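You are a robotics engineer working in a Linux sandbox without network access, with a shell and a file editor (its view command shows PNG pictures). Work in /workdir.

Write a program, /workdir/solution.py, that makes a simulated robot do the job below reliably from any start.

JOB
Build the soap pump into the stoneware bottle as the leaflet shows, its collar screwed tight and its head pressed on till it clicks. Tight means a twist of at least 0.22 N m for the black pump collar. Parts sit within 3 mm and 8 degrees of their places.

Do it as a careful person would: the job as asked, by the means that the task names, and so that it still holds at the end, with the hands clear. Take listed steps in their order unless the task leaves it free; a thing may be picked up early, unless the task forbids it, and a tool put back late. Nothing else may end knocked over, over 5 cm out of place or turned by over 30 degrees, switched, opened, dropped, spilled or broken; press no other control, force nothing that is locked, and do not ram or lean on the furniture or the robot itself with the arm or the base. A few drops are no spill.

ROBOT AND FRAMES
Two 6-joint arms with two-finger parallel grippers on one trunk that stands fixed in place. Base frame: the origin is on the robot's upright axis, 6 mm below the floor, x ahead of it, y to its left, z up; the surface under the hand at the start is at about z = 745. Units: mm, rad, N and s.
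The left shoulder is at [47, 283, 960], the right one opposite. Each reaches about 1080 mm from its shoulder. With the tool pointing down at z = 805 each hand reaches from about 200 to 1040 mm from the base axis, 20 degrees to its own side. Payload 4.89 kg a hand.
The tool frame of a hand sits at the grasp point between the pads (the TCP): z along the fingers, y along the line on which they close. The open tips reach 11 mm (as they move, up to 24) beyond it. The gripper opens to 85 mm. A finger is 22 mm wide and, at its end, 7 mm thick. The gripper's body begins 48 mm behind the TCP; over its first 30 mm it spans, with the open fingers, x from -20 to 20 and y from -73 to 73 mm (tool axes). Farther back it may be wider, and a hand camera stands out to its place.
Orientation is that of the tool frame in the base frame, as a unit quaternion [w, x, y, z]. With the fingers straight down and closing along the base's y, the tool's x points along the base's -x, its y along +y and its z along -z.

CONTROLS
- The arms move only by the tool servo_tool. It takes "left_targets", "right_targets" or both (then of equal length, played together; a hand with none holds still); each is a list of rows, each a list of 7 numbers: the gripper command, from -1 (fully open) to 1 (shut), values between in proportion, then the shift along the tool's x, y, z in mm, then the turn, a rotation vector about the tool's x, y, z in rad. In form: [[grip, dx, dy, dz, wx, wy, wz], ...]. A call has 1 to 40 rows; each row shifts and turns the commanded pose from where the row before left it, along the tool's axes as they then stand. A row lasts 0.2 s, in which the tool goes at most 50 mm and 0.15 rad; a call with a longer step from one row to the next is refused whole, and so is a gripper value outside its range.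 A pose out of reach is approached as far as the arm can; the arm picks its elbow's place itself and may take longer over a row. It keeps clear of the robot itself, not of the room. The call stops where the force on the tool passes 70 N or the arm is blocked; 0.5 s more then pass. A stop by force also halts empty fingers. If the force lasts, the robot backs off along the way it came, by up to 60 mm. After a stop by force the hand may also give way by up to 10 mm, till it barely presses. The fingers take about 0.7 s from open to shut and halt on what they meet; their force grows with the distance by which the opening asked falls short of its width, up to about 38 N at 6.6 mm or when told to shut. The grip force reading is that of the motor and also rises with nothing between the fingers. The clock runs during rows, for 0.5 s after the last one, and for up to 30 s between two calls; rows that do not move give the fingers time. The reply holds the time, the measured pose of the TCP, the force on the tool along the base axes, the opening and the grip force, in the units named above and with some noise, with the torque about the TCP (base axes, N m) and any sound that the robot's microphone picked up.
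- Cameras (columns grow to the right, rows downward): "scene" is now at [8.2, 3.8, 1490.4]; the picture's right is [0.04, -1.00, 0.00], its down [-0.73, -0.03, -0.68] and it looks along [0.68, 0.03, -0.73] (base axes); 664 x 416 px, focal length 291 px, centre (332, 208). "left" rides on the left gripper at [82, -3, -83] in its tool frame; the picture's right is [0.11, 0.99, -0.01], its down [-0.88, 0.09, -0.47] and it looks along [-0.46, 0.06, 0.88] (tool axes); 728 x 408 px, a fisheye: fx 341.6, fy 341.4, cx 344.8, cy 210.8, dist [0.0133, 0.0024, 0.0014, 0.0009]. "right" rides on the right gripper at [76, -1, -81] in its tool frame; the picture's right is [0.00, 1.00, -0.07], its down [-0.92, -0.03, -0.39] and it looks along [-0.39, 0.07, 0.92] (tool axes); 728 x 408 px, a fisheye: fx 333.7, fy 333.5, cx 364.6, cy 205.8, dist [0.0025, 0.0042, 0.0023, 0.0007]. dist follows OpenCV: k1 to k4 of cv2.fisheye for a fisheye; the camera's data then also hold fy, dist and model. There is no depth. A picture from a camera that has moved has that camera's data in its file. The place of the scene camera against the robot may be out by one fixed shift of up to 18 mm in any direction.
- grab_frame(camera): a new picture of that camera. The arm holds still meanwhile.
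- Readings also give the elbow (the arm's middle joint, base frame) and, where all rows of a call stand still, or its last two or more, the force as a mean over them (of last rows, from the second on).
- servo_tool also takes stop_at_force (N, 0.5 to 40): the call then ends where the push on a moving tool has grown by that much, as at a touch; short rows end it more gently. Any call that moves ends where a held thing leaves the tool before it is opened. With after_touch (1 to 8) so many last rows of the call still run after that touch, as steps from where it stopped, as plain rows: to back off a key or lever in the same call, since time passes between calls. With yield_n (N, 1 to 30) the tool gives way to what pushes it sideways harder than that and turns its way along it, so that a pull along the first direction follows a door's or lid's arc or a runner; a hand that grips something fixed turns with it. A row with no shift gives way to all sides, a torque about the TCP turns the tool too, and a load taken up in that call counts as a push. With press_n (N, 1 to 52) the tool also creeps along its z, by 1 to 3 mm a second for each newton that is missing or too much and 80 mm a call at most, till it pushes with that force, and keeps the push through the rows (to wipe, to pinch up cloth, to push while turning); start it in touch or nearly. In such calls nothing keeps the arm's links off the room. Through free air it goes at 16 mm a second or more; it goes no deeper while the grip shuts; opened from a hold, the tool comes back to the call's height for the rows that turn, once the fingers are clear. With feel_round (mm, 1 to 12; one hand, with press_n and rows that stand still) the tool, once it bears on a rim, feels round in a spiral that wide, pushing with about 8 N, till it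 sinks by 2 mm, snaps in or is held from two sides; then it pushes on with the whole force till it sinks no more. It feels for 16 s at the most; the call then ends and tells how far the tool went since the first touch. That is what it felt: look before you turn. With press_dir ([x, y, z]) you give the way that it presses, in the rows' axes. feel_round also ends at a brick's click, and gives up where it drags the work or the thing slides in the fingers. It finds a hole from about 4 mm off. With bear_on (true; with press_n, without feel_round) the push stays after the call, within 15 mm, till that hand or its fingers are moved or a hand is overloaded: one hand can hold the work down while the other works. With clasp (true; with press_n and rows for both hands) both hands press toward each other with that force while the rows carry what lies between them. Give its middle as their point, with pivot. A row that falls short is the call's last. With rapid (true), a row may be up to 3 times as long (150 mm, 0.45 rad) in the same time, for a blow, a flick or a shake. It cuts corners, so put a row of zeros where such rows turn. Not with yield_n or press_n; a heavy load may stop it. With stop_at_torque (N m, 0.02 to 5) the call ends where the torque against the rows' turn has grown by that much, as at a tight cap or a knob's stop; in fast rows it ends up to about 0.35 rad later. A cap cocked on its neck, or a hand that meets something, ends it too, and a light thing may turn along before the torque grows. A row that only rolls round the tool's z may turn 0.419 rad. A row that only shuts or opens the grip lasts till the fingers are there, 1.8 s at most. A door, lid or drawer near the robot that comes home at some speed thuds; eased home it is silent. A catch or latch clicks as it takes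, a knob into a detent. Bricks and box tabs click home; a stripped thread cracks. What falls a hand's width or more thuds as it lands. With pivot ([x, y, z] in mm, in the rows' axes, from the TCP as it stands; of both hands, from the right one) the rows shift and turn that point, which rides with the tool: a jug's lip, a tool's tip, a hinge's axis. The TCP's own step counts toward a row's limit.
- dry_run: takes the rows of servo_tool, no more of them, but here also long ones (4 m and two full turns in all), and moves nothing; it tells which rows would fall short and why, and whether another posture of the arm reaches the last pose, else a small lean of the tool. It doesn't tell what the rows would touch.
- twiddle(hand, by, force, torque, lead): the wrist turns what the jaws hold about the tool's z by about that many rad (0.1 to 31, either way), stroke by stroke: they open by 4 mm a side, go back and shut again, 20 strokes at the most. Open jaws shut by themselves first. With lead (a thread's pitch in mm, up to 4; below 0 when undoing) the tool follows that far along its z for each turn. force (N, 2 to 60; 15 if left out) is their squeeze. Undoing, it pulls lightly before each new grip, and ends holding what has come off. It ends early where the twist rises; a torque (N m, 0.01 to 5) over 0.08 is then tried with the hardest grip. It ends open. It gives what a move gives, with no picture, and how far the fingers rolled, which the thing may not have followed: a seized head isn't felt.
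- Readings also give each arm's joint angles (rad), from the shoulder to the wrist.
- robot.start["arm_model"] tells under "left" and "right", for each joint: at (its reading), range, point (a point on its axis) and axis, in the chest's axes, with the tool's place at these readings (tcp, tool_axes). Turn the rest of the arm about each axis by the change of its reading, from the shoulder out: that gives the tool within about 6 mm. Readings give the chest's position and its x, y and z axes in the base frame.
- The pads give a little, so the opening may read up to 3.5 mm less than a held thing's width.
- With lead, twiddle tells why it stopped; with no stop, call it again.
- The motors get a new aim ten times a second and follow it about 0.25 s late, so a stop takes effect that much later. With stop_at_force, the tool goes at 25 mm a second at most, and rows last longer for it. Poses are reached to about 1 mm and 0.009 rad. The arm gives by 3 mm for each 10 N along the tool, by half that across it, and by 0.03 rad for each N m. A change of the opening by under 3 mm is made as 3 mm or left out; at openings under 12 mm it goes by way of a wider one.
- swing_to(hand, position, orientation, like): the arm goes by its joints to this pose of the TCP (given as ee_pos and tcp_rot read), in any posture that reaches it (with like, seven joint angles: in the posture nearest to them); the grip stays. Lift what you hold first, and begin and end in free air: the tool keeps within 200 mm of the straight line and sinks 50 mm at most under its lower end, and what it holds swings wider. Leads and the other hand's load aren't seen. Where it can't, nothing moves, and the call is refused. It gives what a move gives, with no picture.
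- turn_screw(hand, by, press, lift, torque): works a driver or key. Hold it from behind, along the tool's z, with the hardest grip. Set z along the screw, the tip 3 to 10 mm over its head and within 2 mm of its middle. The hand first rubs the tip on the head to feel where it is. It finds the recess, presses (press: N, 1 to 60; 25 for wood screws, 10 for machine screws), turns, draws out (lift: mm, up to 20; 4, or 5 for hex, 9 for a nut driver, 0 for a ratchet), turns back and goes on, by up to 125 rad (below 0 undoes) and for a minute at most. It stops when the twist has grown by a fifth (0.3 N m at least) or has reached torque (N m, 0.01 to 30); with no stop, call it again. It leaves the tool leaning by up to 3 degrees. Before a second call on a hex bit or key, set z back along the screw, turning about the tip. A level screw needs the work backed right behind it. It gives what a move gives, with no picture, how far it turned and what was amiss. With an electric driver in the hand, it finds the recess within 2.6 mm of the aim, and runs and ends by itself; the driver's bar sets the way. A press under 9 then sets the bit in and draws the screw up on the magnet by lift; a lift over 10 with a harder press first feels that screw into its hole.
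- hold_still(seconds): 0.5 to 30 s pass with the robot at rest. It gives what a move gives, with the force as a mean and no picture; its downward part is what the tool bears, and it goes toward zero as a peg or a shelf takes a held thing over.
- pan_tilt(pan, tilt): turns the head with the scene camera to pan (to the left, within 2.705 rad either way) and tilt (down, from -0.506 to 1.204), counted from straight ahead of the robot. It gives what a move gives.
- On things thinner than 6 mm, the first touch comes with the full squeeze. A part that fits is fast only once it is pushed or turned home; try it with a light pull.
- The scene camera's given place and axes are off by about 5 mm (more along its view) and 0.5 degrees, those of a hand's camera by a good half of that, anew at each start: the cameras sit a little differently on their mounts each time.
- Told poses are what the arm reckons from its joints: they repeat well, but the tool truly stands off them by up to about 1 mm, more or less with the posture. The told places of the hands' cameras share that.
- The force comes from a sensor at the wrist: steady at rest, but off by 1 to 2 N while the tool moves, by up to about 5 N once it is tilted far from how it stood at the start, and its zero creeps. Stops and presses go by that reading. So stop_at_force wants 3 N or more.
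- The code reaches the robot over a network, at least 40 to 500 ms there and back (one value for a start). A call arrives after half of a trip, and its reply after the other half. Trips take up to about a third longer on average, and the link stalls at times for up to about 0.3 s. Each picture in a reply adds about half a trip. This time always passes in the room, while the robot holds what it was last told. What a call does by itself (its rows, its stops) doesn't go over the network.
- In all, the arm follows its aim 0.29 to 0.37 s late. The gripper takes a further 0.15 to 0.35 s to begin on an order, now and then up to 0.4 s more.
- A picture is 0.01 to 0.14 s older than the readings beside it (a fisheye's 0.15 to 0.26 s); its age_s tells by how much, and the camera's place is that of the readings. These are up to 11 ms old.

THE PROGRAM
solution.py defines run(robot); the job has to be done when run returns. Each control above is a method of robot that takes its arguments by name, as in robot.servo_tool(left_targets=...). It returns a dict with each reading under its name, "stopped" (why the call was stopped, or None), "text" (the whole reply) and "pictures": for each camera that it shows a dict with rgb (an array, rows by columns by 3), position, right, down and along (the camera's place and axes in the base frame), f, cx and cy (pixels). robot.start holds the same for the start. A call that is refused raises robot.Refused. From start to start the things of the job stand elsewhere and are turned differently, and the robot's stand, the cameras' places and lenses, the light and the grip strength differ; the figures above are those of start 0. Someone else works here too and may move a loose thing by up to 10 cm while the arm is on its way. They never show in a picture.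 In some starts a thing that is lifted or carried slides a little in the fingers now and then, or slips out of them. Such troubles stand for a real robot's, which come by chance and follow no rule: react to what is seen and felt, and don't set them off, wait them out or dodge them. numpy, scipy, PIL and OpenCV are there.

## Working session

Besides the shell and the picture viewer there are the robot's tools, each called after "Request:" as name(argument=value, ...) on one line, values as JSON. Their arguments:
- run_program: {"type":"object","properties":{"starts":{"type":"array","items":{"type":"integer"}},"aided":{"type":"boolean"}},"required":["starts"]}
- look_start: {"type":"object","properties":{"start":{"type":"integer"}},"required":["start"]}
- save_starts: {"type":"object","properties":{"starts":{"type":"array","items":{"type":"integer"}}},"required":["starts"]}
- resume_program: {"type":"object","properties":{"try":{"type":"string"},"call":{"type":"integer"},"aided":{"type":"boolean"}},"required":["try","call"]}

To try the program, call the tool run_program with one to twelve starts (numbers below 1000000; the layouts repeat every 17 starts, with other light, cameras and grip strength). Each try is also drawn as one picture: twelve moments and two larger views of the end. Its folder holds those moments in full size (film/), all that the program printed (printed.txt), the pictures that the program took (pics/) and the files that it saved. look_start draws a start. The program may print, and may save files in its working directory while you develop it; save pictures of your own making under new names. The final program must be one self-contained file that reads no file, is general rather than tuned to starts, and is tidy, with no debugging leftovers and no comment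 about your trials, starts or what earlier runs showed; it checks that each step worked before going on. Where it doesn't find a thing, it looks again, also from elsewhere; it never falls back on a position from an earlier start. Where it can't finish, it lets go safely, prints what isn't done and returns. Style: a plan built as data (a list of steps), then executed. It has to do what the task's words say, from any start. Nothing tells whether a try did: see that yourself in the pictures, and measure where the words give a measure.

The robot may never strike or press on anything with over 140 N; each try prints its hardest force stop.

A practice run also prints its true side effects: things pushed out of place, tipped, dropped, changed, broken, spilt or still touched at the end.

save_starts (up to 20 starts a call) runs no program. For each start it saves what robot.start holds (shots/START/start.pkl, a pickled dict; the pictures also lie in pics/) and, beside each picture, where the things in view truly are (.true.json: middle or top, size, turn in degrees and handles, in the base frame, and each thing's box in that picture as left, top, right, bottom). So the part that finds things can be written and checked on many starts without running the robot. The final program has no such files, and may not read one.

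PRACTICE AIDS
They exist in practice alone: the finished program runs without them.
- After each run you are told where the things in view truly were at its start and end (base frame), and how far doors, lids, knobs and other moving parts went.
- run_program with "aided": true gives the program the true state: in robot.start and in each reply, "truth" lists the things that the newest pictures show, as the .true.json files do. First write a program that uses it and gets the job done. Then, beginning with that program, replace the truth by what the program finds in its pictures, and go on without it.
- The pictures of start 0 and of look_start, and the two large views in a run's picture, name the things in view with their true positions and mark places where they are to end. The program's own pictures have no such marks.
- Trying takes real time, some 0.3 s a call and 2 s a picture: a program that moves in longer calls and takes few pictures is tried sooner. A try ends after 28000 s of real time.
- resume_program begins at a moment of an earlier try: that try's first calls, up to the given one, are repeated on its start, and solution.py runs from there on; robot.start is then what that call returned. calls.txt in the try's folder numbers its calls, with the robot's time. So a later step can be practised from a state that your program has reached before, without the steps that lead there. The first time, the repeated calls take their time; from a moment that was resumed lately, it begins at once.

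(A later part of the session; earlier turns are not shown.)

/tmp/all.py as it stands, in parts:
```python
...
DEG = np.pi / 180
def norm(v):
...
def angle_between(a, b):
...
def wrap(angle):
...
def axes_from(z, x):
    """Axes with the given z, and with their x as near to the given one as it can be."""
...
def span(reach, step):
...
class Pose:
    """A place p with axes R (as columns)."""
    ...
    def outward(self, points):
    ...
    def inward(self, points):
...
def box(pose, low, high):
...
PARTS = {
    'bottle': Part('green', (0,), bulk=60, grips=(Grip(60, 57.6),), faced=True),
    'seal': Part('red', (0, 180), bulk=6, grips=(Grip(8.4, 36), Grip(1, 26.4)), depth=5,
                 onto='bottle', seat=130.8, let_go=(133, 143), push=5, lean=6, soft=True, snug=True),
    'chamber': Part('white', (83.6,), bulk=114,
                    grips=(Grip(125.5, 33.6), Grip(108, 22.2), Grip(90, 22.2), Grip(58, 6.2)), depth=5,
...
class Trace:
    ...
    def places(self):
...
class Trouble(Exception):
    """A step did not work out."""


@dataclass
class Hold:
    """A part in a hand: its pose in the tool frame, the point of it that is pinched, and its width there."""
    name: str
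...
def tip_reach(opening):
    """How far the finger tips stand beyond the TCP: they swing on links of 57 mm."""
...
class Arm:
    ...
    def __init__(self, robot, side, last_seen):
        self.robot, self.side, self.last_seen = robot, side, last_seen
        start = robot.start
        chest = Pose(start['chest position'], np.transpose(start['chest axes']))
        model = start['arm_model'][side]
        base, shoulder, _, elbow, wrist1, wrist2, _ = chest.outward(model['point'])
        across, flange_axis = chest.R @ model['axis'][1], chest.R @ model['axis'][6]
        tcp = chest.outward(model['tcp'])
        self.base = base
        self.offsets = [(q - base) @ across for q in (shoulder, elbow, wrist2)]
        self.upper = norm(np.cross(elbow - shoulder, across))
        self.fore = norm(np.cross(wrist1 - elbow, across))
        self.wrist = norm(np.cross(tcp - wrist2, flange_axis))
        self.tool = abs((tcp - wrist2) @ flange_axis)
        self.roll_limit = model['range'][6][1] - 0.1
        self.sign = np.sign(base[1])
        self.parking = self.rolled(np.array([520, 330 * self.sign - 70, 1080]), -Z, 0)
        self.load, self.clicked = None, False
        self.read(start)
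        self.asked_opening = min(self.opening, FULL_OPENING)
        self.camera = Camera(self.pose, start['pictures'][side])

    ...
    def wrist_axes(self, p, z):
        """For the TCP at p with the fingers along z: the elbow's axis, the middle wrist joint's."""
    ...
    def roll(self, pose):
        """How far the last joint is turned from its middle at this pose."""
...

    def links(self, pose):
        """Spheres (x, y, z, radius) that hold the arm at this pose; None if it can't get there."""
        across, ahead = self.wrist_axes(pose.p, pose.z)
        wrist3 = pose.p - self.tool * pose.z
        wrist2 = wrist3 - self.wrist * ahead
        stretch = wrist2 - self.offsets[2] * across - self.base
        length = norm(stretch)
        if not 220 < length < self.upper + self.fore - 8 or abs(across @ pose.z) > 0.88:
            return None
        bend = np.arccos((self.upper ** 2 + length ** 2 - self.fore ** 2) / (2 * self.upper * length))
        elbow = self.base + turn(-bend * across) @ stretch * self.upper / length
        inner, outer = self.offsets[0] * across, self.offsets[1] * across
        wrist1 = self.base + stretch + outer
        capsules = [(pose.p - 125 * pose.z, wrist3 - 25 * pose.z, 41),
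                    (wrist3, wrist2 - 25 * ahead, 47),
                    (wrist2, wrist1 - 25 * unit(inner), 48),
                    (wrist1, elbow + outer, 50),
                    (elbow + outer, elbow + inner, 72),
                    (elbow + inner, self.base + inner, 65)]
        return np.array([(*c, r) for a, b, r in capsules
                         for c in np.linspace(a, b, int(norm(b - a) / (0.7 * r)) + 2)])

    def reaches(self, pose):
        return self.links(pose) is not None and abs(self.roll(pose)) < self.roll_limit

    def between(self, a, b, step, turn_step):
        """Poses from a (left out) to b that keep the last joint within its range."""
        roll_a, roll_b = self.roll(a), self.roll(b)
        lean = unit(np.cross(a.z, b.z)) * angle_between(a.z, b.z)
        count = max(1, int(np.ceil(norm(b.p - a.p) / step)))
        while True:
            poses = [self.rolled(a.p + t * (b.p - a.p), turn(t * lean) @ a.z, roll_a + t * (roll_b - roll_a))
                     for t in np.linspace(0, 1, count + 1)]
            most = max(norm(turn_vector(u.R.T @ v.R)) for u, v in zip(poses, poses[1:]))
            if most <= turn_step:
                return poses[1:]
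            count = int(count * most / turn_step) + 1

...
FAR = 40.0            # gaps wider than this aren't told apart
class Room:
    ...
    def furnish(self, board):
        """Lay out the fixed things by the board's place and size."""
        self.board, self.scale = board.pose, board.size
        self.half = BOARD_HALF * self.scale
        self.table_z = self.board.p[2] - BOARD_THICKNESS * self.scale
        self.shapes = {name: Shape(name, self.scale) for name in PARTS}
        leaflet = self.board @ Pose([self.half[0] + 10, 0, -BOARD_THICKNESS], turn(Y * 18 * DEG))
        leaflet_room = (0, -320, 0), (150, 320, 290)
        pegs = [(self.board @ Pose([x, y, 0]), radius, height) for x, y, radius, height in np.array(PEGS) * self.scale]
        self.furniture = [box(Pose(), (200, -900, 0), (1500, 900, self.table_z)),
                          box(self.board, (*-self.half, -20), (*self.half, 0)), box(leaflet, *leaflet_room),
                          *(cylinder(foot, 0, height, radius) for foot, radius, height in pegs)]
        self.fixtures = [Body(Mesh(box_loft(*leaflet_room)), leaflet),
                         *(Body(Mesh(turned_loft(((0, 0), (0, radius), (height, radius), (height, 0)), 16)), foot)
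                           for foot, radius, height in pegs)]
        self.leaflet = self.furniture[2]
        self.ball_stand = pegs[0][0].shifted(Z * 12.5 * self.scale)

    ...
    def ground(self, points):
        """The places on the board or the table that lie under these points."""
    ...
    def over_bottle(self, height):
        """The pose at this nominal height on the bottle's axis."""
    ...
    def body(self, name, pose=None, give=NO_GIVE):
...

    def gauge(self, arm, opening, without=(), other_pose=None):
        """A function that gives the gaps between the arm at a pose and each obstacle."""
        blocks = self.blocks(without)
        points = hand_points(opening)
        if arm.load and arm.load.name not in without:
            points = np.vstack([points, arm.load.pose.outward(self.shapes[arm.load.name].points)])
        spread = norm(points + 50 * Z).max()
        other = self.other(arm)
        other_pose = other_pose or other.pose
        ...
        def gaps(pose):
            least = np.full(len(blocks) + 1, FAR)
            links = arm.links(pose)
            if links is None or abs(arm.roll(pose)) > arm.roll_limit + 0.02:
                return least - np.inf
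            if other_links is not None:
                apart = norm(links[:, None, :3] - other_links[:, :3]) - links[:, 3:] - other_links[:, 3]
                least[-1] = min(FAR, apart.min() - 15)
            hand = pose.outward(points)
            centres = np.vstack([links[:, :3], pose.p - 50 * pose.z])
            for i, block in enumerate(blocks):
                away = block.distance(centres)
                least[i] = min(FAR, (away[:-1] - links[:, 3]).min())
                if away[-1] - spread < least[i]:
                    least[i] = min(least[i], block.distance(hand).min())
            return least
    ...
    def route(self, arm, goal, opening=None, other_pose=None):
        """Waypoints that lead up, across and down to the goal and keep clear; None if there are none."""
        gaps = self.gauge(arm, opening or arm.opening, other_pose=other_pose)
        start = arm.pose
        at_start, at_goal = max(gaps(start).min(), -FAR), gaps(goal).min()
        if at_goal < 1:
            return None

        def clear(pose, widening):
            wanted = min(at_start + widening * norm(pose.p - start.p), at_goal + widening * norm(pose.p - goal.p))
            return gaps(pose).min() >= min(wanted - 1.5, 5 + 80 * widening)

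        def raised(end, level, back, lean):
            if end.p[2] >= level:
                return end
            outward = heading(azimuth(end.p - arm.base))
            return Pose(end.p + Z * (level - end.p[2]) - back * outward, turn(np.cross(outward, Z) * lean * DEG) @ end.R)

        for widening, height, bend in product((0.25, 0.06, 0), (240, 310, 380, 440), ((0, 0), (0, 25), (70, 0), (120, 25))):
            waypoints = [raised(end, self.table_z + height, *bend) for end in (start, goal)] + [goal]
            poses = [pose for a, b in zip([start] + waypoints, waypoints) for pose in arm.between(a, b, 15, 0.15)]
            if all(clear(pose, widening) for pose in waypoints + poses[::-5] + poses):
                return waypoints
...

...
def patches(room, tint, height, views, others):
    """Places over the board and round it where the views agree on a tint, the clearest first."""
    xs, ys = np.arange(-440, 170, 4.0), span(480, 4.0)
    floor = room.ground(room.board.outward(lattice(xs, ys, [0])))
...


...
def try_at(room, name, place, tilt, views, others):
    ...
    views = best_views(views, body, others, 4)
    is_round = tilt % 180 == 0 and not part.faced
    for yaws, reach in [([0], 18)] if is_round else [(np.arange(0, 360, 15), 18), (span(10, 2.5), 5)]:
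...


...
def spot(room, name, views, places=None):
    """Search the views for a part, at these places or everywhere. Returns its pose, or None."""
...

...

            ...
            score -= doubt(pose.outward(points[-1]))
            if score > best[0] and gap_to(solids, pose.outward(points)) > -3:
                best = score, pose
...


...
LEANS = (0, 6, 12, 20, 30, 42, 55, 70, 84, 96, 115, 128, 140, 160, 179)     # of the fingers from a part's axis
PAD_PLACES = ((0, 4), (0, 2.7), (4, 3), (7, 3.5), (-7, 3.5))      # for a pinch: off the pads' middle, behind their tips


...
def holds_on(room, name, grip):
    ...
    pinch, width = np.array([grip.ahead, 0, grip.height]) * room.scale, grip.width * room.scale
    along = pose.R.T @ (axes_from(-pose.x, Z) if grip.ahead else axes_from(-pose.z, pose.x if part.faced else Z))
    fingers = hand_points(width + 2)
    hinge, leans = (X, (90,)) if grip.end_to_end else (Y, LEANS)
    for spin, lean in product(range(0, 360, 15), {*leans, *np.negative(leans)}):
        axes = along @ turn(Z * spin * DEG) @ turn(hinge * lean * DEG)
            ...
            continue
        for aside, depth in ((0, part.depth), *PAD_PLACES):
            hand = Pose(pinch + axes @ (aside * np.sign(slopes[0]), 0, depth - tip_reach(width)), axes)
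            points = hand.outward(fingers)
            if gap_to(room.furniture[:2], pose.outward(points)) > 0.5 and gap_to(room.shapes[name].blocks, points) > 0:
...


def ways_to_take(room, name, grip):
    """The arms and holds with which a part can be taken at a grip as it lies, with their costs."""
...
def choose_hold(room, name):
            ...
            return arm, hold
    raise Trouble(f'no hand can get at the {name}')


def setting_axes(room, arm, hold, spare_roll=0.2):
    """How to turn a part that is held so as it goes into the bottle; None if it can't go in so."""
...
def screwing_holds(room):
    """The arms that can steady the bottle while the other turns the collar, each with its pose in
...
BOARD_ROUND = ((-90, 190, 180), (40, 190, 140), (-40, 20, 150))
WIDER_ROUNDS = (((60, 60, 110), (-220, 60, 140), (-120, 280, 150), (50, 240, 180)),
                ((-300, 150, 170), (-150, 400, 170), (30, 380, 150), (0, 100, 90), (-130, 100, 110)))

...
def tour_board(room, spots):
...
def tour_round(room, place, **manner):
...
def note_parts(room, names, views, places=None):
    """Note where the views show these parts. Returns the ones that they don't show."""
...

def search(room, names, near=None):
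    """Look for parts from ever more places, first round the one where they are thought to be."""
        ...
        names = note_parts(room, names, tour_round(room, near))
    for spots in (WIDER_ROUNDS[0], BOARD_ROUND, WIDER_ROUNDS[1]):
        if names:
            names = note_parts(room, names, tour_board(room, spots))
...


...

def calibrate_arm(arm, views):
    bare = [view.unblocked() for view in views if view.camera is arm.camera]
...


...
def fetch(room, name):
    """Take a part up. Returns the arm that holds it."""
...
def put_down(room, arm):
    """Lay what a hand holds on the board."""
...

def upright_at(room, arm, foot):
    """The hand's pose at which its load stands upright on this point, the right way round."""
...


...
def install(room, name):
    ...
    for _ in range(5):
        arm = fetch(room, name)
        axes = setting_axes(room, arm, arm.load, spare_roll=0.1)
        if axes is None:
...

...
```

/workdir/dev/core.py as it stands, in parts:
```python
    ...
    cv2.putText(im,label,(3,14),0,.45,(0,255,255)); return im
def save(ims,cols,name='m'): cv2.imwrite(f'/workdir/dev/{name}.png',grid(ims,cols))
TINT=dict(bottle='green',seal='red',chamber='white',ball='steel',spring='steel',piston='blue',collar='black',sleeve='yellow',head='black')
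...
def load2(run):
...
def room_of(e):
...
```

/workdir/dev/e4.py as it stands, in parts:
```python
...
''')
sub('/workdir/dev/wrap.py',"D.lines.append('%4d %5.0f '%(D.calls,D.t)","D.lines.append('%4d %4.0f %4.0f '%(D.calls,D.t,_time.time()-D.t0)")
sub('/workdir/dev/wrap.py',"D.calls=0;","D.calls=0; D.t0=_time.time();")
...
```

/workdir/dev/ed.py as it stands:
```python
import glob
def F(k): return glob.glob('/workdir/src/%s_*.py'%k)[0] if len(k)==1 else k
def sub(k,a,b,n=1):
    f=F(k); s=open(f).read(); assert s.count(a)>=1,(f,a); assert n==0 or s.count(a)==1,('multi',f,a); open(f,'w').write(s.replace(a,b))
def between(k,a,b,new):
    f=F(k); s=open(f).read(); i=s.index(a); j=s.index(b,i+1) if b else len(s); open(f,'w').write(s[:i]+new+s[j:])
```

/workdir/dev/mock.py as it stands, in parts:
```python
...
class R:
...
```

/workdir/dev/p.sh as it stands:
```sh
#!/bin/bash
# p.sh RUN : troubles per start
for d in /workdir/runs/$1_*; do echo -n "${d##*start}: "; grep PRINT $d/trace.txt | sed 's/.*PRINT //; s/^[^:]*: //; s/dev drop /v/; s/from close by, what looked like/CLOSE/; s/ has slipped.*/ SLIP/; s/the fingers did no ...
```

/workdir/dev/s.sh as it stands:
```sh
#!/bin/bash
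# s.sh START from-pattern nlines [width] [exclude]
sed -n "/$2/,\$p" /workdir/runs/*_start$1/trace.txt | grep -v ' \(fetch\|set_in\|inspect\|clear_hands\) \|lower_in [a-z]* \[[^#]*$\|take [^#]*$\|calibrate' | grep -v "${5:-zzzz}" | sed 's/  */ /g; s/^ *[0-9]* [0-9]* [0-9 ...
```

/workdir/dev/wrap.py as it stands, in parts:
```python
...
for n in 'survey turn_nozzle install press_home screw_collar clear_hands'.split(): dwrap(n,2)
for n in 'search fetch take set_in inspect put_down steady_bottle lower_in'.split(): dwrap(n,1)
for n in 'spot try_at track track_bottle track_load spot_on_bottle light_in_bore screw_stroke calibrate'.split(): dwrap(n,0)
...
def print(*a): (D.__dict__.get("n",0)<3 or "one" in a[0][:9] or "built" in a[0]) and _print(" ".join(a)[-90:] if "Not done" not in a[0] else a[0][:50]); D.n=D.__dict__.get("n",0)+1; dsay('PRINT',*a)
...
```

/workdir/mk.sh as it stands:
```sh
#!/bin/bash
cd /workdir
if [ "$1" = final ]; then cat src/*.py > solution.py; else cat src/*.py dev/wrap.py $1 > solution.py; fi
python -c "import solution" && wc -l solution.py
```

```bash
cd /workdir && cat > /tmp/e5.py <<'EOF'
import sys; sys.path.insert(0,'/workdir/dev')
from ed import *
between('d','    def links(self, pose):','        bend = ','''    def wrist_places(self, pose):
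        """The elbow's axis, the middle wrist joint's, and the stretch that the upper arm and forearm span."""
        across, ahead = self.wrist_axes(pose.p, pose.z)
        return across, ahead, pose.p - self.tool * pose.z - self.wrist * ahead - self.offsets[2] * across - self.base

    def reaches(self, pose, spare=1):
        """Whether the arm gets to a pose with this many small margins to spare. A hand that points far
        to the arm's own side meets the forearm, and one that points far the other way locks the wrist."""
        across, _, stretch = self.wrist_places(pose)
        return (212 + 4 * spare < norm(stretch) < self.upper + self.fore - 4 - 2 * spare
                and -0.9 + 0.01 * spare < self.sign * across @ pose.z < 0.76 - 0.015 * spare
                and abs(self.roll(pose)) < self.roll_limit - 0.02 * spare)

    def links(self, pose):
        """Spheres (x, y, z, radius) that hold the arm at this pose."""
        across, ahead, stretch = self.wrist_places(pose)
        wrist3 = pose.p - self.tool * pose.z
        wrist2 = wrist3 - self.wrist * ahead
        length = min(norm(stretch), self.upper + self.fore - 1)
''')
between('d','''    def reaches(self, pose):
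''','    def between','')
sub('d',"model['range'][6][1] - 0.1","model['range'][6][1] - 0.06")
sub('e','def gauge(self, arm, opening, without=(), other_pose=None):','def gauge(self, arm, opening, without=(), other_pose=None, spare=2):')
between('e','            links = arm.links(pose)\n','            hand = pose.outward','''            if not arm.reaches(pose, spare):
                return least - np.inf
            links = arm.links(pose)
            apart = norm(links[:, None, :3] - other_links[:, :3]) - links[:, 3:] - other_links[:, 3]
            least[-1] = min(FAR, apart.min() - 15)
''')
sub('e','other_pose=other_pose)\n        start','other_pose=other_pose, spare=0)\n        start')
sub('e','        if at_goal < 1:','        if at_goal < 1 or not arm.reaches(goal):')
sub('e','''                          box(self.board, (*-self.half, -20), (*self.half, 0)), box(leaflet, *leaflet_room),
''','''                          box(self.board, (*-self.half - 2.5, -20), (*self.half + 2.5, 0)),
                          box(leaflet, *leaflet_room),
''')
sub('f','pose.outward(points)) > -3:','pose.outward(points)) > -4.5:')
sub('f','span(480, 4.0)','span(600, 4.0)')
sub('f','''    is_round = tilt''','''    if not views:
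        return 0, body.pose
    is_round = tilt''')
sub('g','''PAD_PLACES = ((0, 4), (0, 2.7), (4, 3), (7, 3.5), (-7, 3.5))      # for a pinch: off the pads' middle, behind their tips
''','')
sub('g','''    along = pose.R.T @ (axes_from(-pose.x, Z) if grip.ahead else axes_from(-pose.z, pose.x if part.faced else Z))
''','''    front = pose.x if part.faced else room.board.x if abs(pose.z[2]) > 0.95 else Z
    along = pose.R.T @ (axes_from(-pose.x, Z) if grip.ahead else axes_from(-pose.z, front))
''')
sub('g','''        for aside, depth in ((0, part.depth), *PAD_PLACES):
            hand = Pose(pinch + axes @ (aside * np.sign(slopes[0]), 0, depth - tip_reach(width)), axes)
''','''        for aside, depth in pad_places:
            hand = Pose(pinch + axes @ (aside * np.copysign(1, slopes[0]), 0, depth - tip_reach(width)), axes)
''')
sub('g','''    for spin, lean in product(range(0, 360, 15)''','''    pad_places = ((0, part.depth), (0, 4), (0, 2.7), (2, part.depth), (-2, part.depth),
                  (4, 3), (7, 3.5), (-7, 3.5))      # of the pinch: off the pads' middle, and behind their tips
    for spin, lean in product(range(0, 360, 15)''')
sub('g',"""    raise Trouble(f'no hand can get at the {name}')""","""    raise NoRoom(f'no hand can get at the {name}')""")
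sub('d','''    """A step did not work out."""
''','''    """A step did not work out."""


class NoRoom(Trouble):
    """There is no room for a hand at a part."""
''')
between('h','def search(room','def calibrate_arm','''def search(room, names):
    """Look for parts from ever more places."""
    for spots in WIDER_ROUNDS:
        if names:
            names = note_parts(room, names, tour_board(room, spots))
    if names:
        raise Trouble('not found: the ' + ', the '.join(names))


def find_again(room, name):
    """Search for a part that has gone from its place, and look closely at whatever seems to be it."""
    for spots in (None, *WIDER_ROUNDS):
        views = tour_board(room, spots) if spots else tour_round(room, room.last_seen[name])
        for _ in range(2):
            pose = spot(room, name, views)
            if pose is None:
                break
            lead = pose.outward(Z * PARTS[name].bulk * room.scale)
            close = tour_round(room, lead, distances=(230, 270, 320), elevations=(50, 65))
            if not note_parts(room, [name], close, [room.ground(lead)]):
                return
            room.false_leads[name].append(lead)
    raise Trouble(f'the {name} is not found')


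''')
sub('h','''                ((-300, 150, 170), (-150, 400, 170), (30, 380, 150), (0, 100, 90), (-130, 100, 110)))''','''                BOARD_ROUND,
                ((-300, 150, 170), (-200, 400, 170), (0, 430, 150), (0, 100, 90), (-130, 100, 110)))''')
sub('h','''def upright_at(room''','''def fetch_freely(room, name):
    """Take a part up; if there is no room for that, first move its nearest neighbour aside."""
    def distance(other):
        return norm(room.body(other).middle - room.body(name).middle)

    try:
        return fetch(room, name)
    except NoRoom:
        neighbour = min(room.poses.keys() - {name, 'bottle', 'ball', *room.built}, key=distance, default=None)
        if neighbour is None or distance(neighbour) > 80:
            raise
    put_down(room, fetch(room, neighbour))
    find_again(room, neighbour)
    return fetch(room, name)


def upright_at(room''')
sub('h','''        arm = fetch(room, name)
        axes''','''        arm = fetch_freely(room, name)
        axes''')
sub('/workdir/dev/wrap.py',"'search fetch take","'search find_again fetch take")
EOF
python /tmp/e5.py; cat src/*.py > /tmp/all.py; python dev/undef.py /tmp/all.py; ./mk.sh; python dev/mock.py 0.1 4 | tail -3; cat dev/t14.py | head -20; cat > dev/t37.py <<'EOF'
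# holds for every part as found in each logged survey
from core import *
seen=set()
for run in sorted(glob.glob('../runs/03[36]_*')+glob.glob('../runs/027_*'))[::-1]:
    k=int(run.split('start')[1])%17
    if k in seen and k not in (1,3,13): continue
    seen.add(k); log=load2(run.split('/')[-1]); room=room_of([e for e in log if 'install' in e['tag']][0]); room.bottle_lost=False; out=[]
    for a in room.arms: a.pose=a.parking; a.opening=85
    for n in list(PARTS)[1:]:
        try:
            arm,h=choose_hold(room,n); pad=h.pose.outward(h.pinch)-Z*tip_reach(h.width); lean=angle_between(h.pose.z,-Z)/DEG; ok=setting_axes(room,arm,h) is not None
            if lean>1 or abs(pad[0])>.1 or not ok or abs(pad[2]+PARTS[n].depth)>.1: out.append('%s %.0f (%.0f %.1f)%s'%(n[:4],lean,pad[0],pad[2],'' if ok else ' RELAY'))
        except Trouble: out.append(n+' NONE')
        room.poses[n]=room.over_bottle(PARTS[n].seat); room.built.append(n)
        if n=='collar': out.append('screw%d'%len(screwing_holds(room)))
    print(k,*out)
EOF
cd dev; time python t37.py
```

```text
undefined [] unused ['__init__', '__matmul__', '_']
2021 solution.py
set the head on, its nozzle over the label: the board is not found
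Not done: set the head on, its nozzle over the lab
calls 566 pics 132 t 0 real 59 cpu 59
from core import *
import json
class Rb: pass
def true_room(s):
    rb=Rb(); rb.start=pickle.load(open(f'../shots/{s}/start.pkl','rb')); T={}
    for k in (s,s+17,s+34):
        U={t['name'].split()[-1]:t for f in glob.glob(f'../shots/{k}/pics/*.true.json') for t in json.load(open(f))['things']}
        d=np.median([np.subtract(T[n]['centre'],U[n]['centre']) for n in T if n in U],0) if T else np.zeros(3)
        for n,t in U.items(): T.setdefault(n,dict(t,centre=t['centre']+d,foot_top_z=t['foot_top_z']+d[2]))
    room=Room(rb); b=T['bottle']; k=(b['foot_top_z'][1]-b['foot_top_z'][0])/137.8
    R=turn(Z*(b['yaw']+90)*DEG)
    room.furnish(Body(board_mesh(),Pose(np.array([*b['centre'][:2],b['foot_top_z'][0]])+R@X*55*k,R),size=k))
    for n in PARTS:
        if n in T: room.poses[n]=true_pose(n,T[n],room.shapes[n])
    room.poses['ball']=room.ball_stand
    for a in room.arms: a.pose=a.parking
    return room
def settle(room,n,pose):
    part=PARTS[n]; b=Z*part.bulk*room.scale; c=pose.outward(b); t=angle_between(pose.z,Z)/DEG
    r=max([abs(x) for x in part.rests if abs(x)<=t+3] or [part.rests[0]])
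13 cham 84 (0 -5.0) RELAY screw8 head 0 (0 -4.0)
10 cham 84 (0 -5.0) spri 6 (-0 -5.0) screw10 head 12 (-0 -6.0)
9 cham 42 (0 -5.0) screw9 head 20 (-0 -6.0)
8 seal 6 (-0 -5.0) cham 55 (0 -5.0) pist 12 (0 -9.0) coll 12 (-0 -7.0) screw10 head 0 (0 -4.0)
7 cham 42 (0 -5.0) screw10 head 0 (0 -4.0)
6 seal 20 (-0 -4.0) RELAY cham 96 (0 -5.0) RELAY screw10
5 seal 6 (0 -5.0) cham 55 (0 -5.0) screw10 head 0 (0 -4.0)
4 cham 55 (0 -5.0) pist 12 (0 -9.0) coll 6 (0 -7.0) screw10 head 0 (0 -4.0)
3 seal 6 (-0 -5.0) cham 70 (0 -5.0) spri 12 (0 -5.0) screw10
2 cham 42 (0 -5.0) screw10
1 cham 42 (0 -2.7) screw9 slee 84 (4 -3.0) RELAY
0 cham 55 (4 -3.0) RELAY screw9 head 0 (0 -4.0)
16 cham 84 (0 -2.7) pist 12 (-0 -9.0) screw10
15 cham 70 (0 -5.0) pist 12 (0 -2.7) RELAY screw6 head 0 (0 -4.0)
14 seal 20 (0 -4.0) RELAY cham 55 (0 -5.0) screw10 head 0 (0 -4.0)
13 seal 0 (-4 -3.0) cham 84 (-0 -5.0) RELAY screw9 head 0 (0 -4.0)
12 cham 42 (0 -5.0) pist 6 (0 -9.0) screw9 head 12 (-0 -6.0)
11 seal 6 (0 -5.0) cham 42 (0 -5.0) screw9
3 seal 6 (0 -5.0) cham 70 (0 -5.0) spri 12 (-0 -5.0) screw10
1 cham 42 (0 -2.7) screw10 slee 12 (0 -5.0)
real	4m17.554s
user	4m16.104s
sys	0m0.546s
```

```bash
cd /workdir && grep -h 'take.*None' runs/036_start142/trace.txt runs/033_start133/trace.txt runs/033_start134/trace.txt runs/036_start144/trace.txt| grep 'seal\|piston' | cut -c16-90; cat > dev/t38.py <<'EOF'
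from core import *
for run,n in (('036_start142','seal'),('033_start133','seal'),('033_start134','piston'),('033_start132','seal')):
    log=load2(run); room=room_of([e for e in log if 'install '+n in e['tag']][0]); room.bottle_lost=False
    for a in room.arms: a.pose=a.parking; a.opening=85
    print(run,room.board.inward(room.poses[n].p),room.half,room.poses[n].z,room.board.inward(room.poses['bottle'].p))
    W=sorted(ways_to_take(room,n,PARTS[n].grips[0]),key=lambda w:w[0])
    for c,a,h in W[:3]+[w for w in W if angle_between(w[2].pose.z,-Z)<.12][:2]: print('  %.0f'%c,a.side,'%.0f'%(angle_between(h.pose.z,-Z)/DEG),h.pose.outward(h.pinch)-Z*tip_reach(h.width),setting_axes(room,a,h) is not None)
EOF
cd dev; python t38.py; grep -n 'PRINT\|survey' /tmp/trace.txt | cut -c1-120 | sed -n 1,12p
```

```text
    take left seal w36 lean 20 pad [ 0.  0. -4.] #9 -> None m0.71 opening 1
    take right seal w36 lean 20 pad [ 0.  0. -4.] #18 -> None m0.70 opening
    take right seal w36 lean 0 pad [ 0.  0. -5.] #27 -> None m0.66 opening 
    take left piston w11 lean 0 pad [ 0.  0. -9.] #105 -> None m0.58 openin
    take left piston w11 lean 42 pad [-7.  -0.  -3.5] #113 -> None m0.50 op
    take left seal w34 lean 20 pad [ 0. -0. -4.] #9 -> None m0.72 opening 1
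    take left seal w34 lean 0 pad [ 0.  0. -5.] #18 -> None m0.74 opening 1
    take right piston w10 lean 0 pad [ 0.  0. -9.] #50 -> None m0.63 openin
    take left seal w35 lean 0 pad [ 0.  0. -5.] #9 -> None m0.76 opening 16
    take left piston w11 lean 0 pad [ 0.  0. -9.] #53 -> None m0.61 opening
    take left seal w35 lean 6 pad [-0.  0. -5.] #9 -> None m0.74 opening 15
036_start142 [-113.35   13.58   -0.01] [149.63 319.22] [0. 0. 1.] [-54.39   0.07   0.  ]
  -7 left 20 [-0.  0. -4.] False
  -6 right 20 [-0.  0. -4.] False
  -6 left 20 [-0. -0. -4.] False
033_start133 [-77.98  59.67  -0.02] [141.75 302.4 ] [0. 0. 1.] [-51.26   0.26  -0.  ]
  -16 left 20 [ 0. -0. -4.] False
  -15 left 20 [ 0. -0. -4.] False
  -15 left 20 [-0.  0. -4.] False
033_start134 [12.05  0.65 -0.  ] [147.82 315.34] [0. 0. 1.] [-61.27   9.82  -0.14]
  -10 right 0 [ 0.  0. -9.] True
  -8 left 0 [ 0.  0. -9.] True
  -6 left 0 [ 0.  0. -9.] True
  -10 right 0 [ 0.  0. -9.] True
  -8 left 0 [ 0.  0. -9.] True
033_start132 [-152.85  271.63   -8.46] [140.92 300.63] [0. 0. 1.] [-51.52   0.82   0.01]
  -37 left 0 [-4. -0. -3.] True
  -31 left 6 [-4. -0. -3.] True
  -25 left 12 [-4.  0. -3.] False
  -37 left 0 [-4. -0. -3.] True
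  -31 left 6 [-4. -0. -3.] True
1:   0    0    0 survey 
40:  32    0   12 PRINT set the red seal into the neck: the seal has slipped out of the fingers
155: 442    0   43 PRINT set the head on, its nozzle over the label: the bottle is not where it was
158: 450    0   43 survey 
163: 474    0   46 PRINT set the head on, its nozzle over the label: the board is not found
165: 474    0   46 survey 
170: 497    0   49 PRINT set the head on, its nozzle over the label: the board is not found
172: 497    0   49 survey 
177: 520    0   52 PRINT set the head on, its nozzle over the label: the board is not found
179: 520    0   52 survey 
184: 543    0   56 PRINT set the head on, its nozzle over the label: the board is not found
186: 543    0   56 survey 
```

```bash
cd /workdir && cat > /tmp/e6.py <<'EOF'
import sys; sys.path.insert(0,'/workdir/dev')
from ed import *
sub('g','''    pad_places = ((0, part.depth), (0, 4), (0, 2.7), (2, part.depth), (-2, part.depth),
''','''    pad_places = ((0, part.depth), (0, 4), (0, 2.7), *product((2, -2, 4, -4), [part.depth]),
''')
EOF
python /tmp/e6.py; ./mk.sh; python dev/mock.py 0.05 3 | tail -2; ./mk.sh dev/drop.py
```

```text
2021 solution.py
The pump is built.
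calls 536 pics 110 t 0 real 54 cpu 54
2036 solution.py
```

Request:
run_program(starts=[136,137,139,142,149,150,151,152,153,154], aided=true)

```text
start 136: the program ran to its end; ended at 1617 s after 740 calls; force stops 0; side effects: none; picture: runs/042_start136/film.png
truly, at the start (base frame, mm): red neck seal middle [553.0, 170.0, 759.0], turned 127.0 degrees; white pump chamber middle [782.0, 125.0, 764.0], turned -93.0 degrees; steel valve ball middle [613.0, 77.0, 772.0], turned -81.0 degrees; pump spring middle [849.0, -145.0, 768.0], turned 160.0 degrees; blue piston middle [672.0, 67.0, 783.0], turned 55.0 degrees; yellow lock sleeve middle [607.0, -208.0, 762.0], turned -158.0 degrees; black pump collar middle [828.0, -220.0, 769.0], turned -176.0 degrees; black pump head middle [628.0, -254.0, 766.0], turned -178.0 degrees; stoneware bottle middle [671.0, -102.0, 822.0], turned -81.0 degrees; pump parts board middle [724.0, -94.0, 777.0], turned -81.0 degrees
truly, at the end (base frame, mm): yellow lock sleeve middle [672.0, -104.0, 915.0], turned -54.0 degrees; black pump collar middle [672.0, -104.0, 893.0], turned -55.0 degrees; black pump head middle [655.0, -107.0, 935.0], turned -81.0 degrees; stoneware bottle middle [672.0, -104.0, 822.0], turned -80.0 degrees
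The pump is built.
calls 740 pics 149 t 1617 real 2085 cpu 91

start 137: the program ran to its end; ended at 1848 s after 936 calls; force stops 0; side effects: none; picture: runs/042_start137/film.png
truly, at the start (base frame, mm): red neck seal middle [489.0, 158.0, 747.0], turned -124.0 degrees; white pump chamber middle [686.0, 215.0, 752.0], turned 22.0 degrees; steel valve ball middle [542.0, 278.0, 759.0], turned -88.0 degrees; pump spring middle [672.0, -7.0, 755.0], turned 104.0 degrees; blue piston middle [683.0, 29.0, 770.0], turned -47.0 degrees; yellow lock sleeve middle [486.0, -92.0, 745.0], turned 13.0 degrees; black pump collar middle [740.0, -25.0, 756.0], turned -93.0 degrees; black pump head middle [557.0, -159.0, 753.0], turned -26.0 degrees; stoneware bottle middle [578.0, 99.0, 808.0], turned -88.0 degrees; pump parts board middle [630.0, 101.0, 764.0], turned -88.0 degrees; pump leaflet middle [886.0, 118.0, 866.0], turned -87.0 degrees
truly, at the end (base frame, mm): yellow lock sleeve middle [577.0, 91.0, 898.0], turned -13.0 degrees; black pump collar middle [577.0, 92.0, 876.0], turned 39.0 degrees; black pump head middle [561.0, 89.0, 917.0], turned -83.0 degrees; stoneware bottle middle [577.0, 92.0, 808.0], turned -83.0 degrees; pump parts board middle [630.0, 101.0, 764.0], turned -88.0 degrees
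set the red seal into the neck: the seal has slipped out of the fingers
set the red seal into the neck: the seal has slipped out of the fingers
set the black collar over the piston: the collar has slipped out of the fingers
The pump is built.
calls 936 pics 190 t 1848 real 2258 cpu 116

start 139: the program ran to its end; ended at 1622 s after 720 calls; force stops 0; side effects: none; picture: runs/042_start139/film.png
truly, at the start (base frame, mm): red neck seal middle [716.0, -147.0, 752.0], turned -16.0 degrees; white pump chamber middle [957.0, 218.0, 761.0], turned 5.0 degrees; pump spring middle [976.0, -128.0, 764.0], turned 101.0 degrees; blue piston middle [916.0, -135.0, 779.0], turned -63.0 degrees; yellow lock sleeve middle [692.0, 20.0, 750.0], turned 5.0 degrees; black pump collar middle [908.0, -213.0, 765.0], turned -89.0 degrees; black pump head middle [786.0, -251.0, 762.0], turned -13.0 degrees; stoneware bottle middle [809.0, -4.0, 818.0], turned -87.0 degrees; pump parts board middle [862.0, -1.0, 774.0], turned -87.0 degrees
truly, at the end (base frame, mm): yellow lock sleeve middle [809.0, -7.0, 911.0], turned -48.0 degrees; black pump collar middle [809.0, -7.0, 888.0], turned 6.0 degrees; black pump head middle [792.0, -8.0, 930.0], turned -85.0 degrees
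The pump is built.
calls 720 pics 145 t 1622 real 2011 cpu 86

start 142: the program ran to its end; ended at 1487 s after 725 calls; force stops 0; side effects: none; picture: runs/042_start142/film.png
truly, at the start (base frame, mm): red neck seal middle [505.0, 26.0, 755.0], turned 117.0 degrees; white pump chamber middle [644.0, -2.0, 760.0], turned -48.0 degrees; steel valve ball middle [527.0, 204.0, 768.0], turned -88.0 degrees; pump spring middle [597.0, -152.0, 764.0], turned -163.0 degrees; blue piston middle [698.0, 157.0, 779.0], turned 130.0 degrees; yellow lock sleeve middle [441.0, -106.0, 749.0], turned 114.0 degrees; black pump collar middle [689.0, -174.0, 765.0], turned 152.0 degrees; black pump head middle [359.0, -140.0, 753.0], turned 51.0 degrees; stoneware bottle middle [565.0, 16.0, 819.0], turned -88.0 degrees; pump parts board middle [620.0, 18.0, 773.0], turned -88.0 degrees; pump leaflet middle [886.0, 11.0, 874.0], turned -88.0 degrees
truly, at the end (base frame, mm): yellow lock sleeve middle [566.0, 13.0, 914.0], turned 167.0 degrees; black pump collar middle [567.0, 14.0, 891.0], turned -13.0 degrees; black pump head middle [549.0, 14.0, 934.0], turned -91.0 degrees; stoneware bottle middle [567.0, 14.0, 819.0], turned -88.0 degrees; pump parts board middle [620.0, 18.0, 773.0], turned -88.0 degrees
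The pump is built.
calls 725 pics 149 t 1487 real 1985 cpu 94

start 149: the program ran to its end; ended at 1537 s after 936 calls; force stops 0; side effects: none; picture: runs/042_start149/film.png
truly, at the start (base frame, mm): red neck seal middle [537.0, 135.0, 748.0], turned -80.0 degrees; white pump chamber middle [754.0, -193.0, 760.0], turned -159.0 degrees; steel valve ball middle [619.0, 48.0, 768.0], turned -85.0 degrees; pump spring middle [740.0, -275.0, 764.0], turned -39.0 degrees; blue piston middle [741.0, 53.0, 778.0], turned 42.0 degrees; yellow lock sleeve middle [557.0, -152.0, 750.0], turned -86.0 degrees; black pump collar middle [806.0, -133.0, 765.0], turned 30.0 degrees; black pump head middle [621.0, -302.0, 762.0], turned -15.0 degrees; stoneware bottle middle [661.0, -126.0, 815.0], turned -85.0 degrees; pump parts board middle [712.0, -122.0, 773.0], turned -85.0 degrees; pump leaflet middle [974.0, -87.0, 875.0], turned -87.0 degrees
truly, at the end (base frame, mm): red neck seal middle [661.0, -127.0, 878.0], turned -153.0 degrees; white pump chamber middle [662.0, -127.0, 829.0], turned 36.0 degrees; blue piston middle [741.0, 53.0, 778.0], turned 42.0 degrees; yellow lock sleeve middle [557.0, -152.0, 750.0], turned -86.0 degrees; black pump collar middle [806.0, -133.0, 765.0], turned 30.0 degrees; black pump head middle [615.0, -301.0, 759.0], turned -8.0 degrees; stoneware bottle middle [661.0, -127.0, 815.0], turned -85.0 degrees
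set the red seal into the neck: the fingers did not get hold of the seal
set the red seal into the neck: the fingers did not get hold of the seal
set the spring on the ball: the spring is not found
Not done: set the spring on the ball; set the blue
calls 936 pics 256 t 1537 real 1264 cpu 133

start 150: the program ran to its end; ended at 1499 s after 731 calls; force stops 0; side effects: none; picture: runs/042_start150/film.png
truly, at the start (base frame, mm): red neck seal middle [575.0, 14.0, 755.0], turned -149.0 degrees; white pump chamber middle [676.0, 98.0, 760.0], turned -82.0 degrees; steel valve ball middle [578.0, 134.0, 767.0], turned -92.0 degrees; pump spring middle [729.0, -239.0, 763.0], turned 149.0 degrees; blue piston middle [704.0, -154.0, 777.0], turned -40.0 degrees; yellow lock sleeve middle [493.0, -68.0, 749.0], turned 133.0 degrees; black pump collar middle [722.0, 55.0, 764.0], turned 110.0 degrees; black pump head middle [547.0, -311.0, 761.0], turned -27.0 degrees; stoneware bottle middle [600.0, -47.0, 815.0], turned -92.0 degrees; pump parts board middle [652.0, -48.0, 772.0], turned -92.0 degrees; pump leaflet middle [909.0, -131.0, 874.0], turned -92.0 degrees
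truly, at the end (base frame, mm): yellow lock sleeve middle [601.0, -47.0, 905.0], turned -159.0 degrees; black pump collar middle [601.0, -48.0, 883.0], turned 27.0 degrees; black pump head middle [585.0, -46.0, 924.0], turned -96.0 degrees; stoneware bottle middle [601.0, -48.0, 815.0], turned -94.0 degrees
set the red seal into the neck: the fingers did not get hold of the seal
set the blue piston on the spring: the piston has slipped out of the fingers
The pump is built.
calls 731 pics 147 t 1498 real 2069 cpu 89

start 151: the program ran to its end; ended at 319 s after 167 calls; force stops 0; side effects: none; picture: runs/042_start151/film.png
truly, at the start (base frame, mm): red neck seal middle [706.0, 56.0, 756.0], turned -57.0 degrees; white pump chamber middle [786.0, 166.0, 761.0], turned 76.0 degrees; pump spring middle [782.0, 122.0, 764.0], turned 44.0 degrees; yellow lock sleeve middle [779.0, -264.0, 759.0], turned 20.0 degrees; black pump collar middle [914.0, -189.0, 765.0], turned -76.0 degrees; black pump head middle [668.0, -20.0, 753.0], turned 167.0 degrees; stoneware bottle middle [784.0, -9.0, 819.0], turned -80.0 degrees
truly, at the end (base frame, mm): red neck seal middle [785.0, -10.0, 885.0], turned -128.0 degrees; white pump chamber middle [784.0, -10.0, 834.0], turned 29.0 degrees; steel valve ball middle [786.0, 27.0, 756.0], turned 117.0 degrees; pump spring middle [782.0, 122.0, 764.0], turned 44.0 degrees; blue piston middle [849.0, 3.0, 779.0], turned -86.0 degrees; yellow lock sleeve middle [779.0, -264.0, 759.0], turned 20.0 degrees; black pump collar middle [914.0, -189.0, 765.0], turned -76.0 degrees; black pump head middle [668.0, -20.0, 753.0], turned 167.0 degrees
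let the ball into the chamber: no hand can get at the ball
let the ball into the chamber: no hand can get at the ball
let the ball into the chamber: no hand can get at the ball
Not done: let the ball into the chamber; set the s
calls 167 pics 41 t 318 real 334 cpu 34

start 152: the program ran to its end; ended at 1497 s after 694 calls; force stops 0; side effects: none; picture: runs/042_start152/film.png
truly, at the start (base frame, mm): red neck seal middle [700.0, -94.0, 758.0], turned -120.0 degrees; white pump chamber middle [900.0, -14.0, 763.0], turned 78.0 degrees; steel valve ball middle [773.0, 158.0, 771.0], turned -95.0 degrees; pump spring middle [925.0, 152.0, 767.0], turned -3.0 degrees; blue piston middle [820.0, -67.0, 781.0], turned -33.0 degrees; yellow lock sleeve middle [583.0, -173.0, 752.0], turned 33.0 degrees; black pump collar middle [775.0, -167.0, 768.0], turned 165.0 degrees; black pump head middle [748.0, -243.0, 765.0], turned -110.0 degrees; stoneware bottle middle [787.0, -25.0, 819.0], turned -95.0 degrees; pump parts board middle [839.0, -29.0, 776.0], turned -95.0 degrees
truly, at the end (base frame, mm): yellow lock sleeve middle [788.0, -25.0, 909.0], turned 91.0 degrees; black pump collar middle [789.0, -25.0, 887.0], turned 81.0 degrees; black pump head middle [772.0, -24.0, 928.0], turned -94.0 degrees
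The pump is built.
calls 694 pics 138 t 1497 real 1950 cpu 89

start 153: the program ran to its end; ended at 1969 s after 909 calls; force stops 0; side effects: sp bottle tipped; sp ball on the floor; sp board was pushed out of place; picture: runs/042_start153/film.png
truly, at the start (base frame, mm): red neck seal middle [553.0, 170.0, 759.0], turned 127.0 degrees; white pump chamber middle [782.0, 125.0, 764.0], turned -93.0 degrees; pump spring middle [849.0, -145.0, 768.0], turned 160.0 degrees; blue piston middle [672.0, 67.0, 783.0], turned 55.0 degrees; yellow lock sleeve middle [607.0, -208.0, 762.0], turned -158.0 degrees; black pump collar middle [828.0, -220.0, 769.0], turned -176.0 degrees; black pump head middle [628.0, -254.0, 766.0], turned -178.0 degrees; stoneware bottle middle [671.0, -102.0, 822.0], turned -81.0 degrees; pump parts board middle [724.0, -94.0, 777.0], turned -81.0 degrees
truly, at the end (base frame, mm): white pump chamber middle [735.0, -369.0, 778.0], turned -165.0 degrees; pump spring middle [901.0, -329.0, 763.0], turned -122.0 degrees; blue piston middle [634.0, -427.0, 753.0], turned 143.0 degrees; yellow lock sleeve middle [458.0, -840.0, 755.0], turned 82.0 degrees; black pump collar middle [876.0, -377.0, 769.0], turned -180.0 degrees; black pump head middle [703.0, -621.0, 757.0], turned 84.0 degrees; stoneware bottle middle [731.0, -338.0, 783.0], turned -172.0 degrees
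let the ball into the chamber: the ball does not stay in its place
let the ball into the chamber: the ball does not stay in its place
let the ball into the chamber: the ball does not stay in its place
Not done: let the ball into the chamber; set the s
calls 909 pics 239 t 1968 real 1438 cpu 122

start 154: the program ran to its end; ended at 1583 s after 860 calls; force stops 0; side effects: none; picture: runs/042_start154/film.png
truly, at the start (base frame, mm): red neck seal middle [489.0, 158.0, 747.0], turned -124.0 degrees; white pump chamber middle [686.0, 215.0, 752.0], turned 22.0 degrees; steel valve ball middle [542.0, 278.0, 759.0], turned -88.0 degrees; pump spring middle [672.0, -7.0, 755.0], turned 104.0 degrees; blue piston middle [683.0, 29.0, 770.0], turned -47.0 degrees; yellow lock sleeve middle [486.0, -92.0, 745.0], turned 13.0 degrees; black pump collar middle [740.0, -25.0, 756.0], turned -93.0 degrees; black pump head middle [557.0, -159.0, 753.0], turned -26.0 degrees; stoneware bottle middle [578.0, 99.0, 808.0], turned -88.0 degrees; pump parts board middle [630.0, 101.0, 764.0], turned -88.0 degrees
truly, at the end (base frame, mm): yellow lock sleeve middle [578.0, 98.0, 898.0], turned -69.0 degrees; black pump collar middle [578.0, 98.0, 876.0], turned -123.0 degrees; black pump head middle [562.0, 96.0, 917.0], turned -85.0 degrees; stoneware bottle middle [578.0, 98.0, 808.0], turned -87.0 degrees; pump parts board middle [630.0, 101.0, 764.0], turned -88.0 degrees
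The pump is built.
calls 860 pics 173 t 1583 real 2026 cpu 112
```

```bash
cd /workdir; dev/p.sh 042; dev/s.sh 153 'install ball' 30 130 'try_at\|track_bottle'; dev/s.sh 149 'install seal' 22 130 'try_at\|track_bottle\|install\|find_again\|spot seal #'; dev/s.sh 150 'install seal' 14 130 'try_at\|track_bottle\|install\|find_again\|spot seal #'
```

```text
136: vball|vpiston|vcollar|vhead|The pump is built.|
137: vseal|2 seal SLIP|vchamber|vcollar|collar SLIP|vhead|The pump is built.|
139: vspring|vcollar|vhead|The pump is built.|
142: vball|vpiston|vhead|The pump is built.|
149: 2 NOHOLD seal|vchamber|vspring|vhead|5 spring is not found|set spring on ball; set blue piston on spring; p|
150: NOHOLD seal|vball|vpiston|piston SLIP|vcollar|vhead|The pump is built.|
151: vball|vpiston|5 no hand can get at ball|let ball into chamber; set spring on ball; set b|
152: vpiston|vhead|The pump is built.|
153: vseal|vchamber|vball|3 ball does not stay in its place|ball SLIP|bottle is not where it was|not found: bottle|let ball into chamber; set spring on ball; set b|
154: vchamber|vpiston|vcollar|vsleeve|vhead|The pump is built.|
install ball
track ball #47 -> True m0.74 | err [-1.3 -0.0 -1.4] tilt 0/0
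STOP 16 (left hand): force 
take left ball w11 lean 0 pad [0.0 0.0 -3.4] #47 -> None m0.74 opening 10.8
SOUND heard: thud, thud
!! dev drop ball
install ball
find_again ball
spot ball #51 -> P[309.1 -119.8 744.2] tilt 0.0 az 0 m0.48 | err [41.1 -973.8 738.5] tilt 0/70
spot ball ([309.1 -119.8 744.2]) #55 -> None m0.12 
spot ball #55 -> P[670.6 -296.0 753.0 ] tilt 0.0 az 1 m0.53 | err [402.6 -1150.0 747.3] tilt 0/70
spot ball ([670.6 -296.0 753.0 ]) #59 -> P[607.9 55.6 766.3] tilt 0.0 az 0 m0.48 | err [339.9 -798.4 760.6] tilt 0/70
track ball #60 -> False m0.01 | err [339.9 -798.4 760.6] tilt 0/70
find_again ball
spot ball #64 -> P[310.9 -140.9 744.2] tilt 0.0 az -0 m0.35 | err [42.9 -994.9 738.5] tilt 0/70
spot ball ([310.9 -140.9 744.2]) #68 -> P[593.0 66.3 766.3] tilt 0.0 az -1 m0.08 | err [325.0 -787.7 760.6] tilt 0/70
track ball #69 -> False m0.06 | err [325.0 -787.7 760.6] tilt 0/70
find_again ball
spot ball #73 -> P[309.7 -130.1 744.2] tilt 0.0 az 0 m0.56 | err [41.7 -984.1 738.5] tilt 0/70
spot ball ([309.7 -130.1 744.2]) #77 -> P[591.9 65.5 766.3] tilt 0.0 az 0 m0.48 | err [323.9 -788.5 760.6] tilt 0/70
track ball #78 -> False m0.03 | err [323.9 -788.5 760.6] tilt 0/70
find_again ball
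spot ball #82 -> P[671.4 -297.6 753.0 ] tilt 0.0 az -1 m0.60 | err [403.4 -1151.6 747.3] tilt 0/70
spot ball ([671.4 -297.6 753.0 ]) #86 -> P[607.6 55.9 766.3] tilt 0.0 az -0 m0.64 | err [339.6 -798.1 760.6] tilt 0/70
track ball #87 -> False m0.02 | err [339.6 -798.1 760.6] tilt 0/70
find_again ball
spot ball #91 -> P[311.1 -140.3 744.2] tilt 0.0 az 0 m0.56 | err [43.1 -994.3 738.5] tilt 0/70
spot ball ([311.1 -140.3 744.2]) #95 -> P[592.7 66.3 766.3] tilt 0.0 az 0 m0.07 | err [324.7 -787.7 760.6] tilt 0/70
track ball #96 -> False m0.03 | err [324.7 -787.7 760.6] tilt 0/70
!! the ball does not stay in its place
track seal #9 -> True m0.65 | err [-0.1 -1.1 -1.3] tilt 0/4
STOP 5 (left hand): force 
STOP 3 (left hand): force 
!! the fingers did not get hold of the seal
search (seal) [536.9 133.9 747.4]
spot seal None #13 -> P[536.5 134.0 742.1] tilt 0.0 az 0 m0.62 | err [-0.5 -1.0 -1.3] tilt 0/4
spot seal ([536.5 134.0 742.1]) #17 -> P[536.9 134.0 742.2] tilt 0.0 az -7 m0.52 | err [-0.1 -1.0 -1.3] tilt 0/4
track seal #18 -> True m0.65 | err [-0.1 -1.0 -1.3] tilt 0/4
STOP 5 (left hand): force 
STOP 3 (left hand): force 
!! the fingers did not get hold of the seal
search (seal) [536.9 134.0 747.5]
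spot seal None #22 -> P[536.7 134.0 742.1] tilt 0.0 az -2 m0.62 | err [-0.3 -1.0 -1.3] tilt 0/4
spot seal ([536.7 134.0 742.1]) #26 -> P[536.9 133.9 742.2] tilt 0.0 az -7 m0.51 | err [-0.1 -1.1 -1.3] tilt 0/4
track seal #27 -> True m0.64 | err [-0.3 -1.0 -1.3] tilt 0/4
STOP 6 (left hand): force 
STOP 3 (left hand): force 
!! the fingers did not get hold of the seal
search (seal) [536.7 134.0 747.5]
spot seal None #31 -> P[536.6 134.0 742.1] tilt 0.0 az 3 m0.62 | err [-0.4 -1.0 -1.3] tilt 0/4
spot seal ([536.6 134.0 742.1]) #35 -> P[536.9 134.0 742.2] tilt 0.0 az 2 m0.51 | err [-0.1 -1.0 -1.3] tilt 0/4
track seal #36 -> True m0.64 | err [-0.1 -1.0 -1.3] tilt 0/4
track seal #9 -> True m0.64 | err [-0.4 -0.7 -0.0 ] tilt 0/0
STOP 10 (left hand): force 
!! the fingers did not get hold of the seal
spot seal ([574.8 13.4 750.4]) #17 -> P[574.5 13.5 750.4] tilt 0.0 az -4 m0.55 | err [-0.5 -0.5 -0.0 ] tilt 0/0
track seal #18 -> True m0.67 | err [-0.2 -0.8 -0.0 ] tilt 0/0
STOP 12 (left hand): force 
take left seal w34 lean 6 pad [-0.0 0.0 -5.] #18 -> None m0.67 opening 15.1
track_load left #20 -> 0.54 m0.53 inhand [-0.1 -0.4 26.1] rel [-1.1 2.2] h 157.0 tilt 1.6 | err [-0.6 0.1 0.5] tilt 2/1
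track_load left #22 -> 0.52 m0.54 inhand [-1.3 -0.0 27.4] rel [0.2 -1.0 ] h 141.7 tilt 1.4 | err [-0.5 0.1 -0.8] tilt 1/1
STOP 3 (left hand): force 
lower_in left [0.0 0.0 0.] #22 -> True m0.54 rel [-0.8 0.1] h 136.4 tilt 0.1 [-0.2 -0.5 -0.1]
spot_on_bottle seal #24 -> P[600.4 -47.4 877.1] tilt 0.0 az 178 m0.52 rel [0.0 0.] h 134.7 tilt 0.0 | err [-0.6 -1.4 -0.3] tilt 0/
press_home seal 20 (22 31 40 48)
STOP 11 (left hand): force 
```

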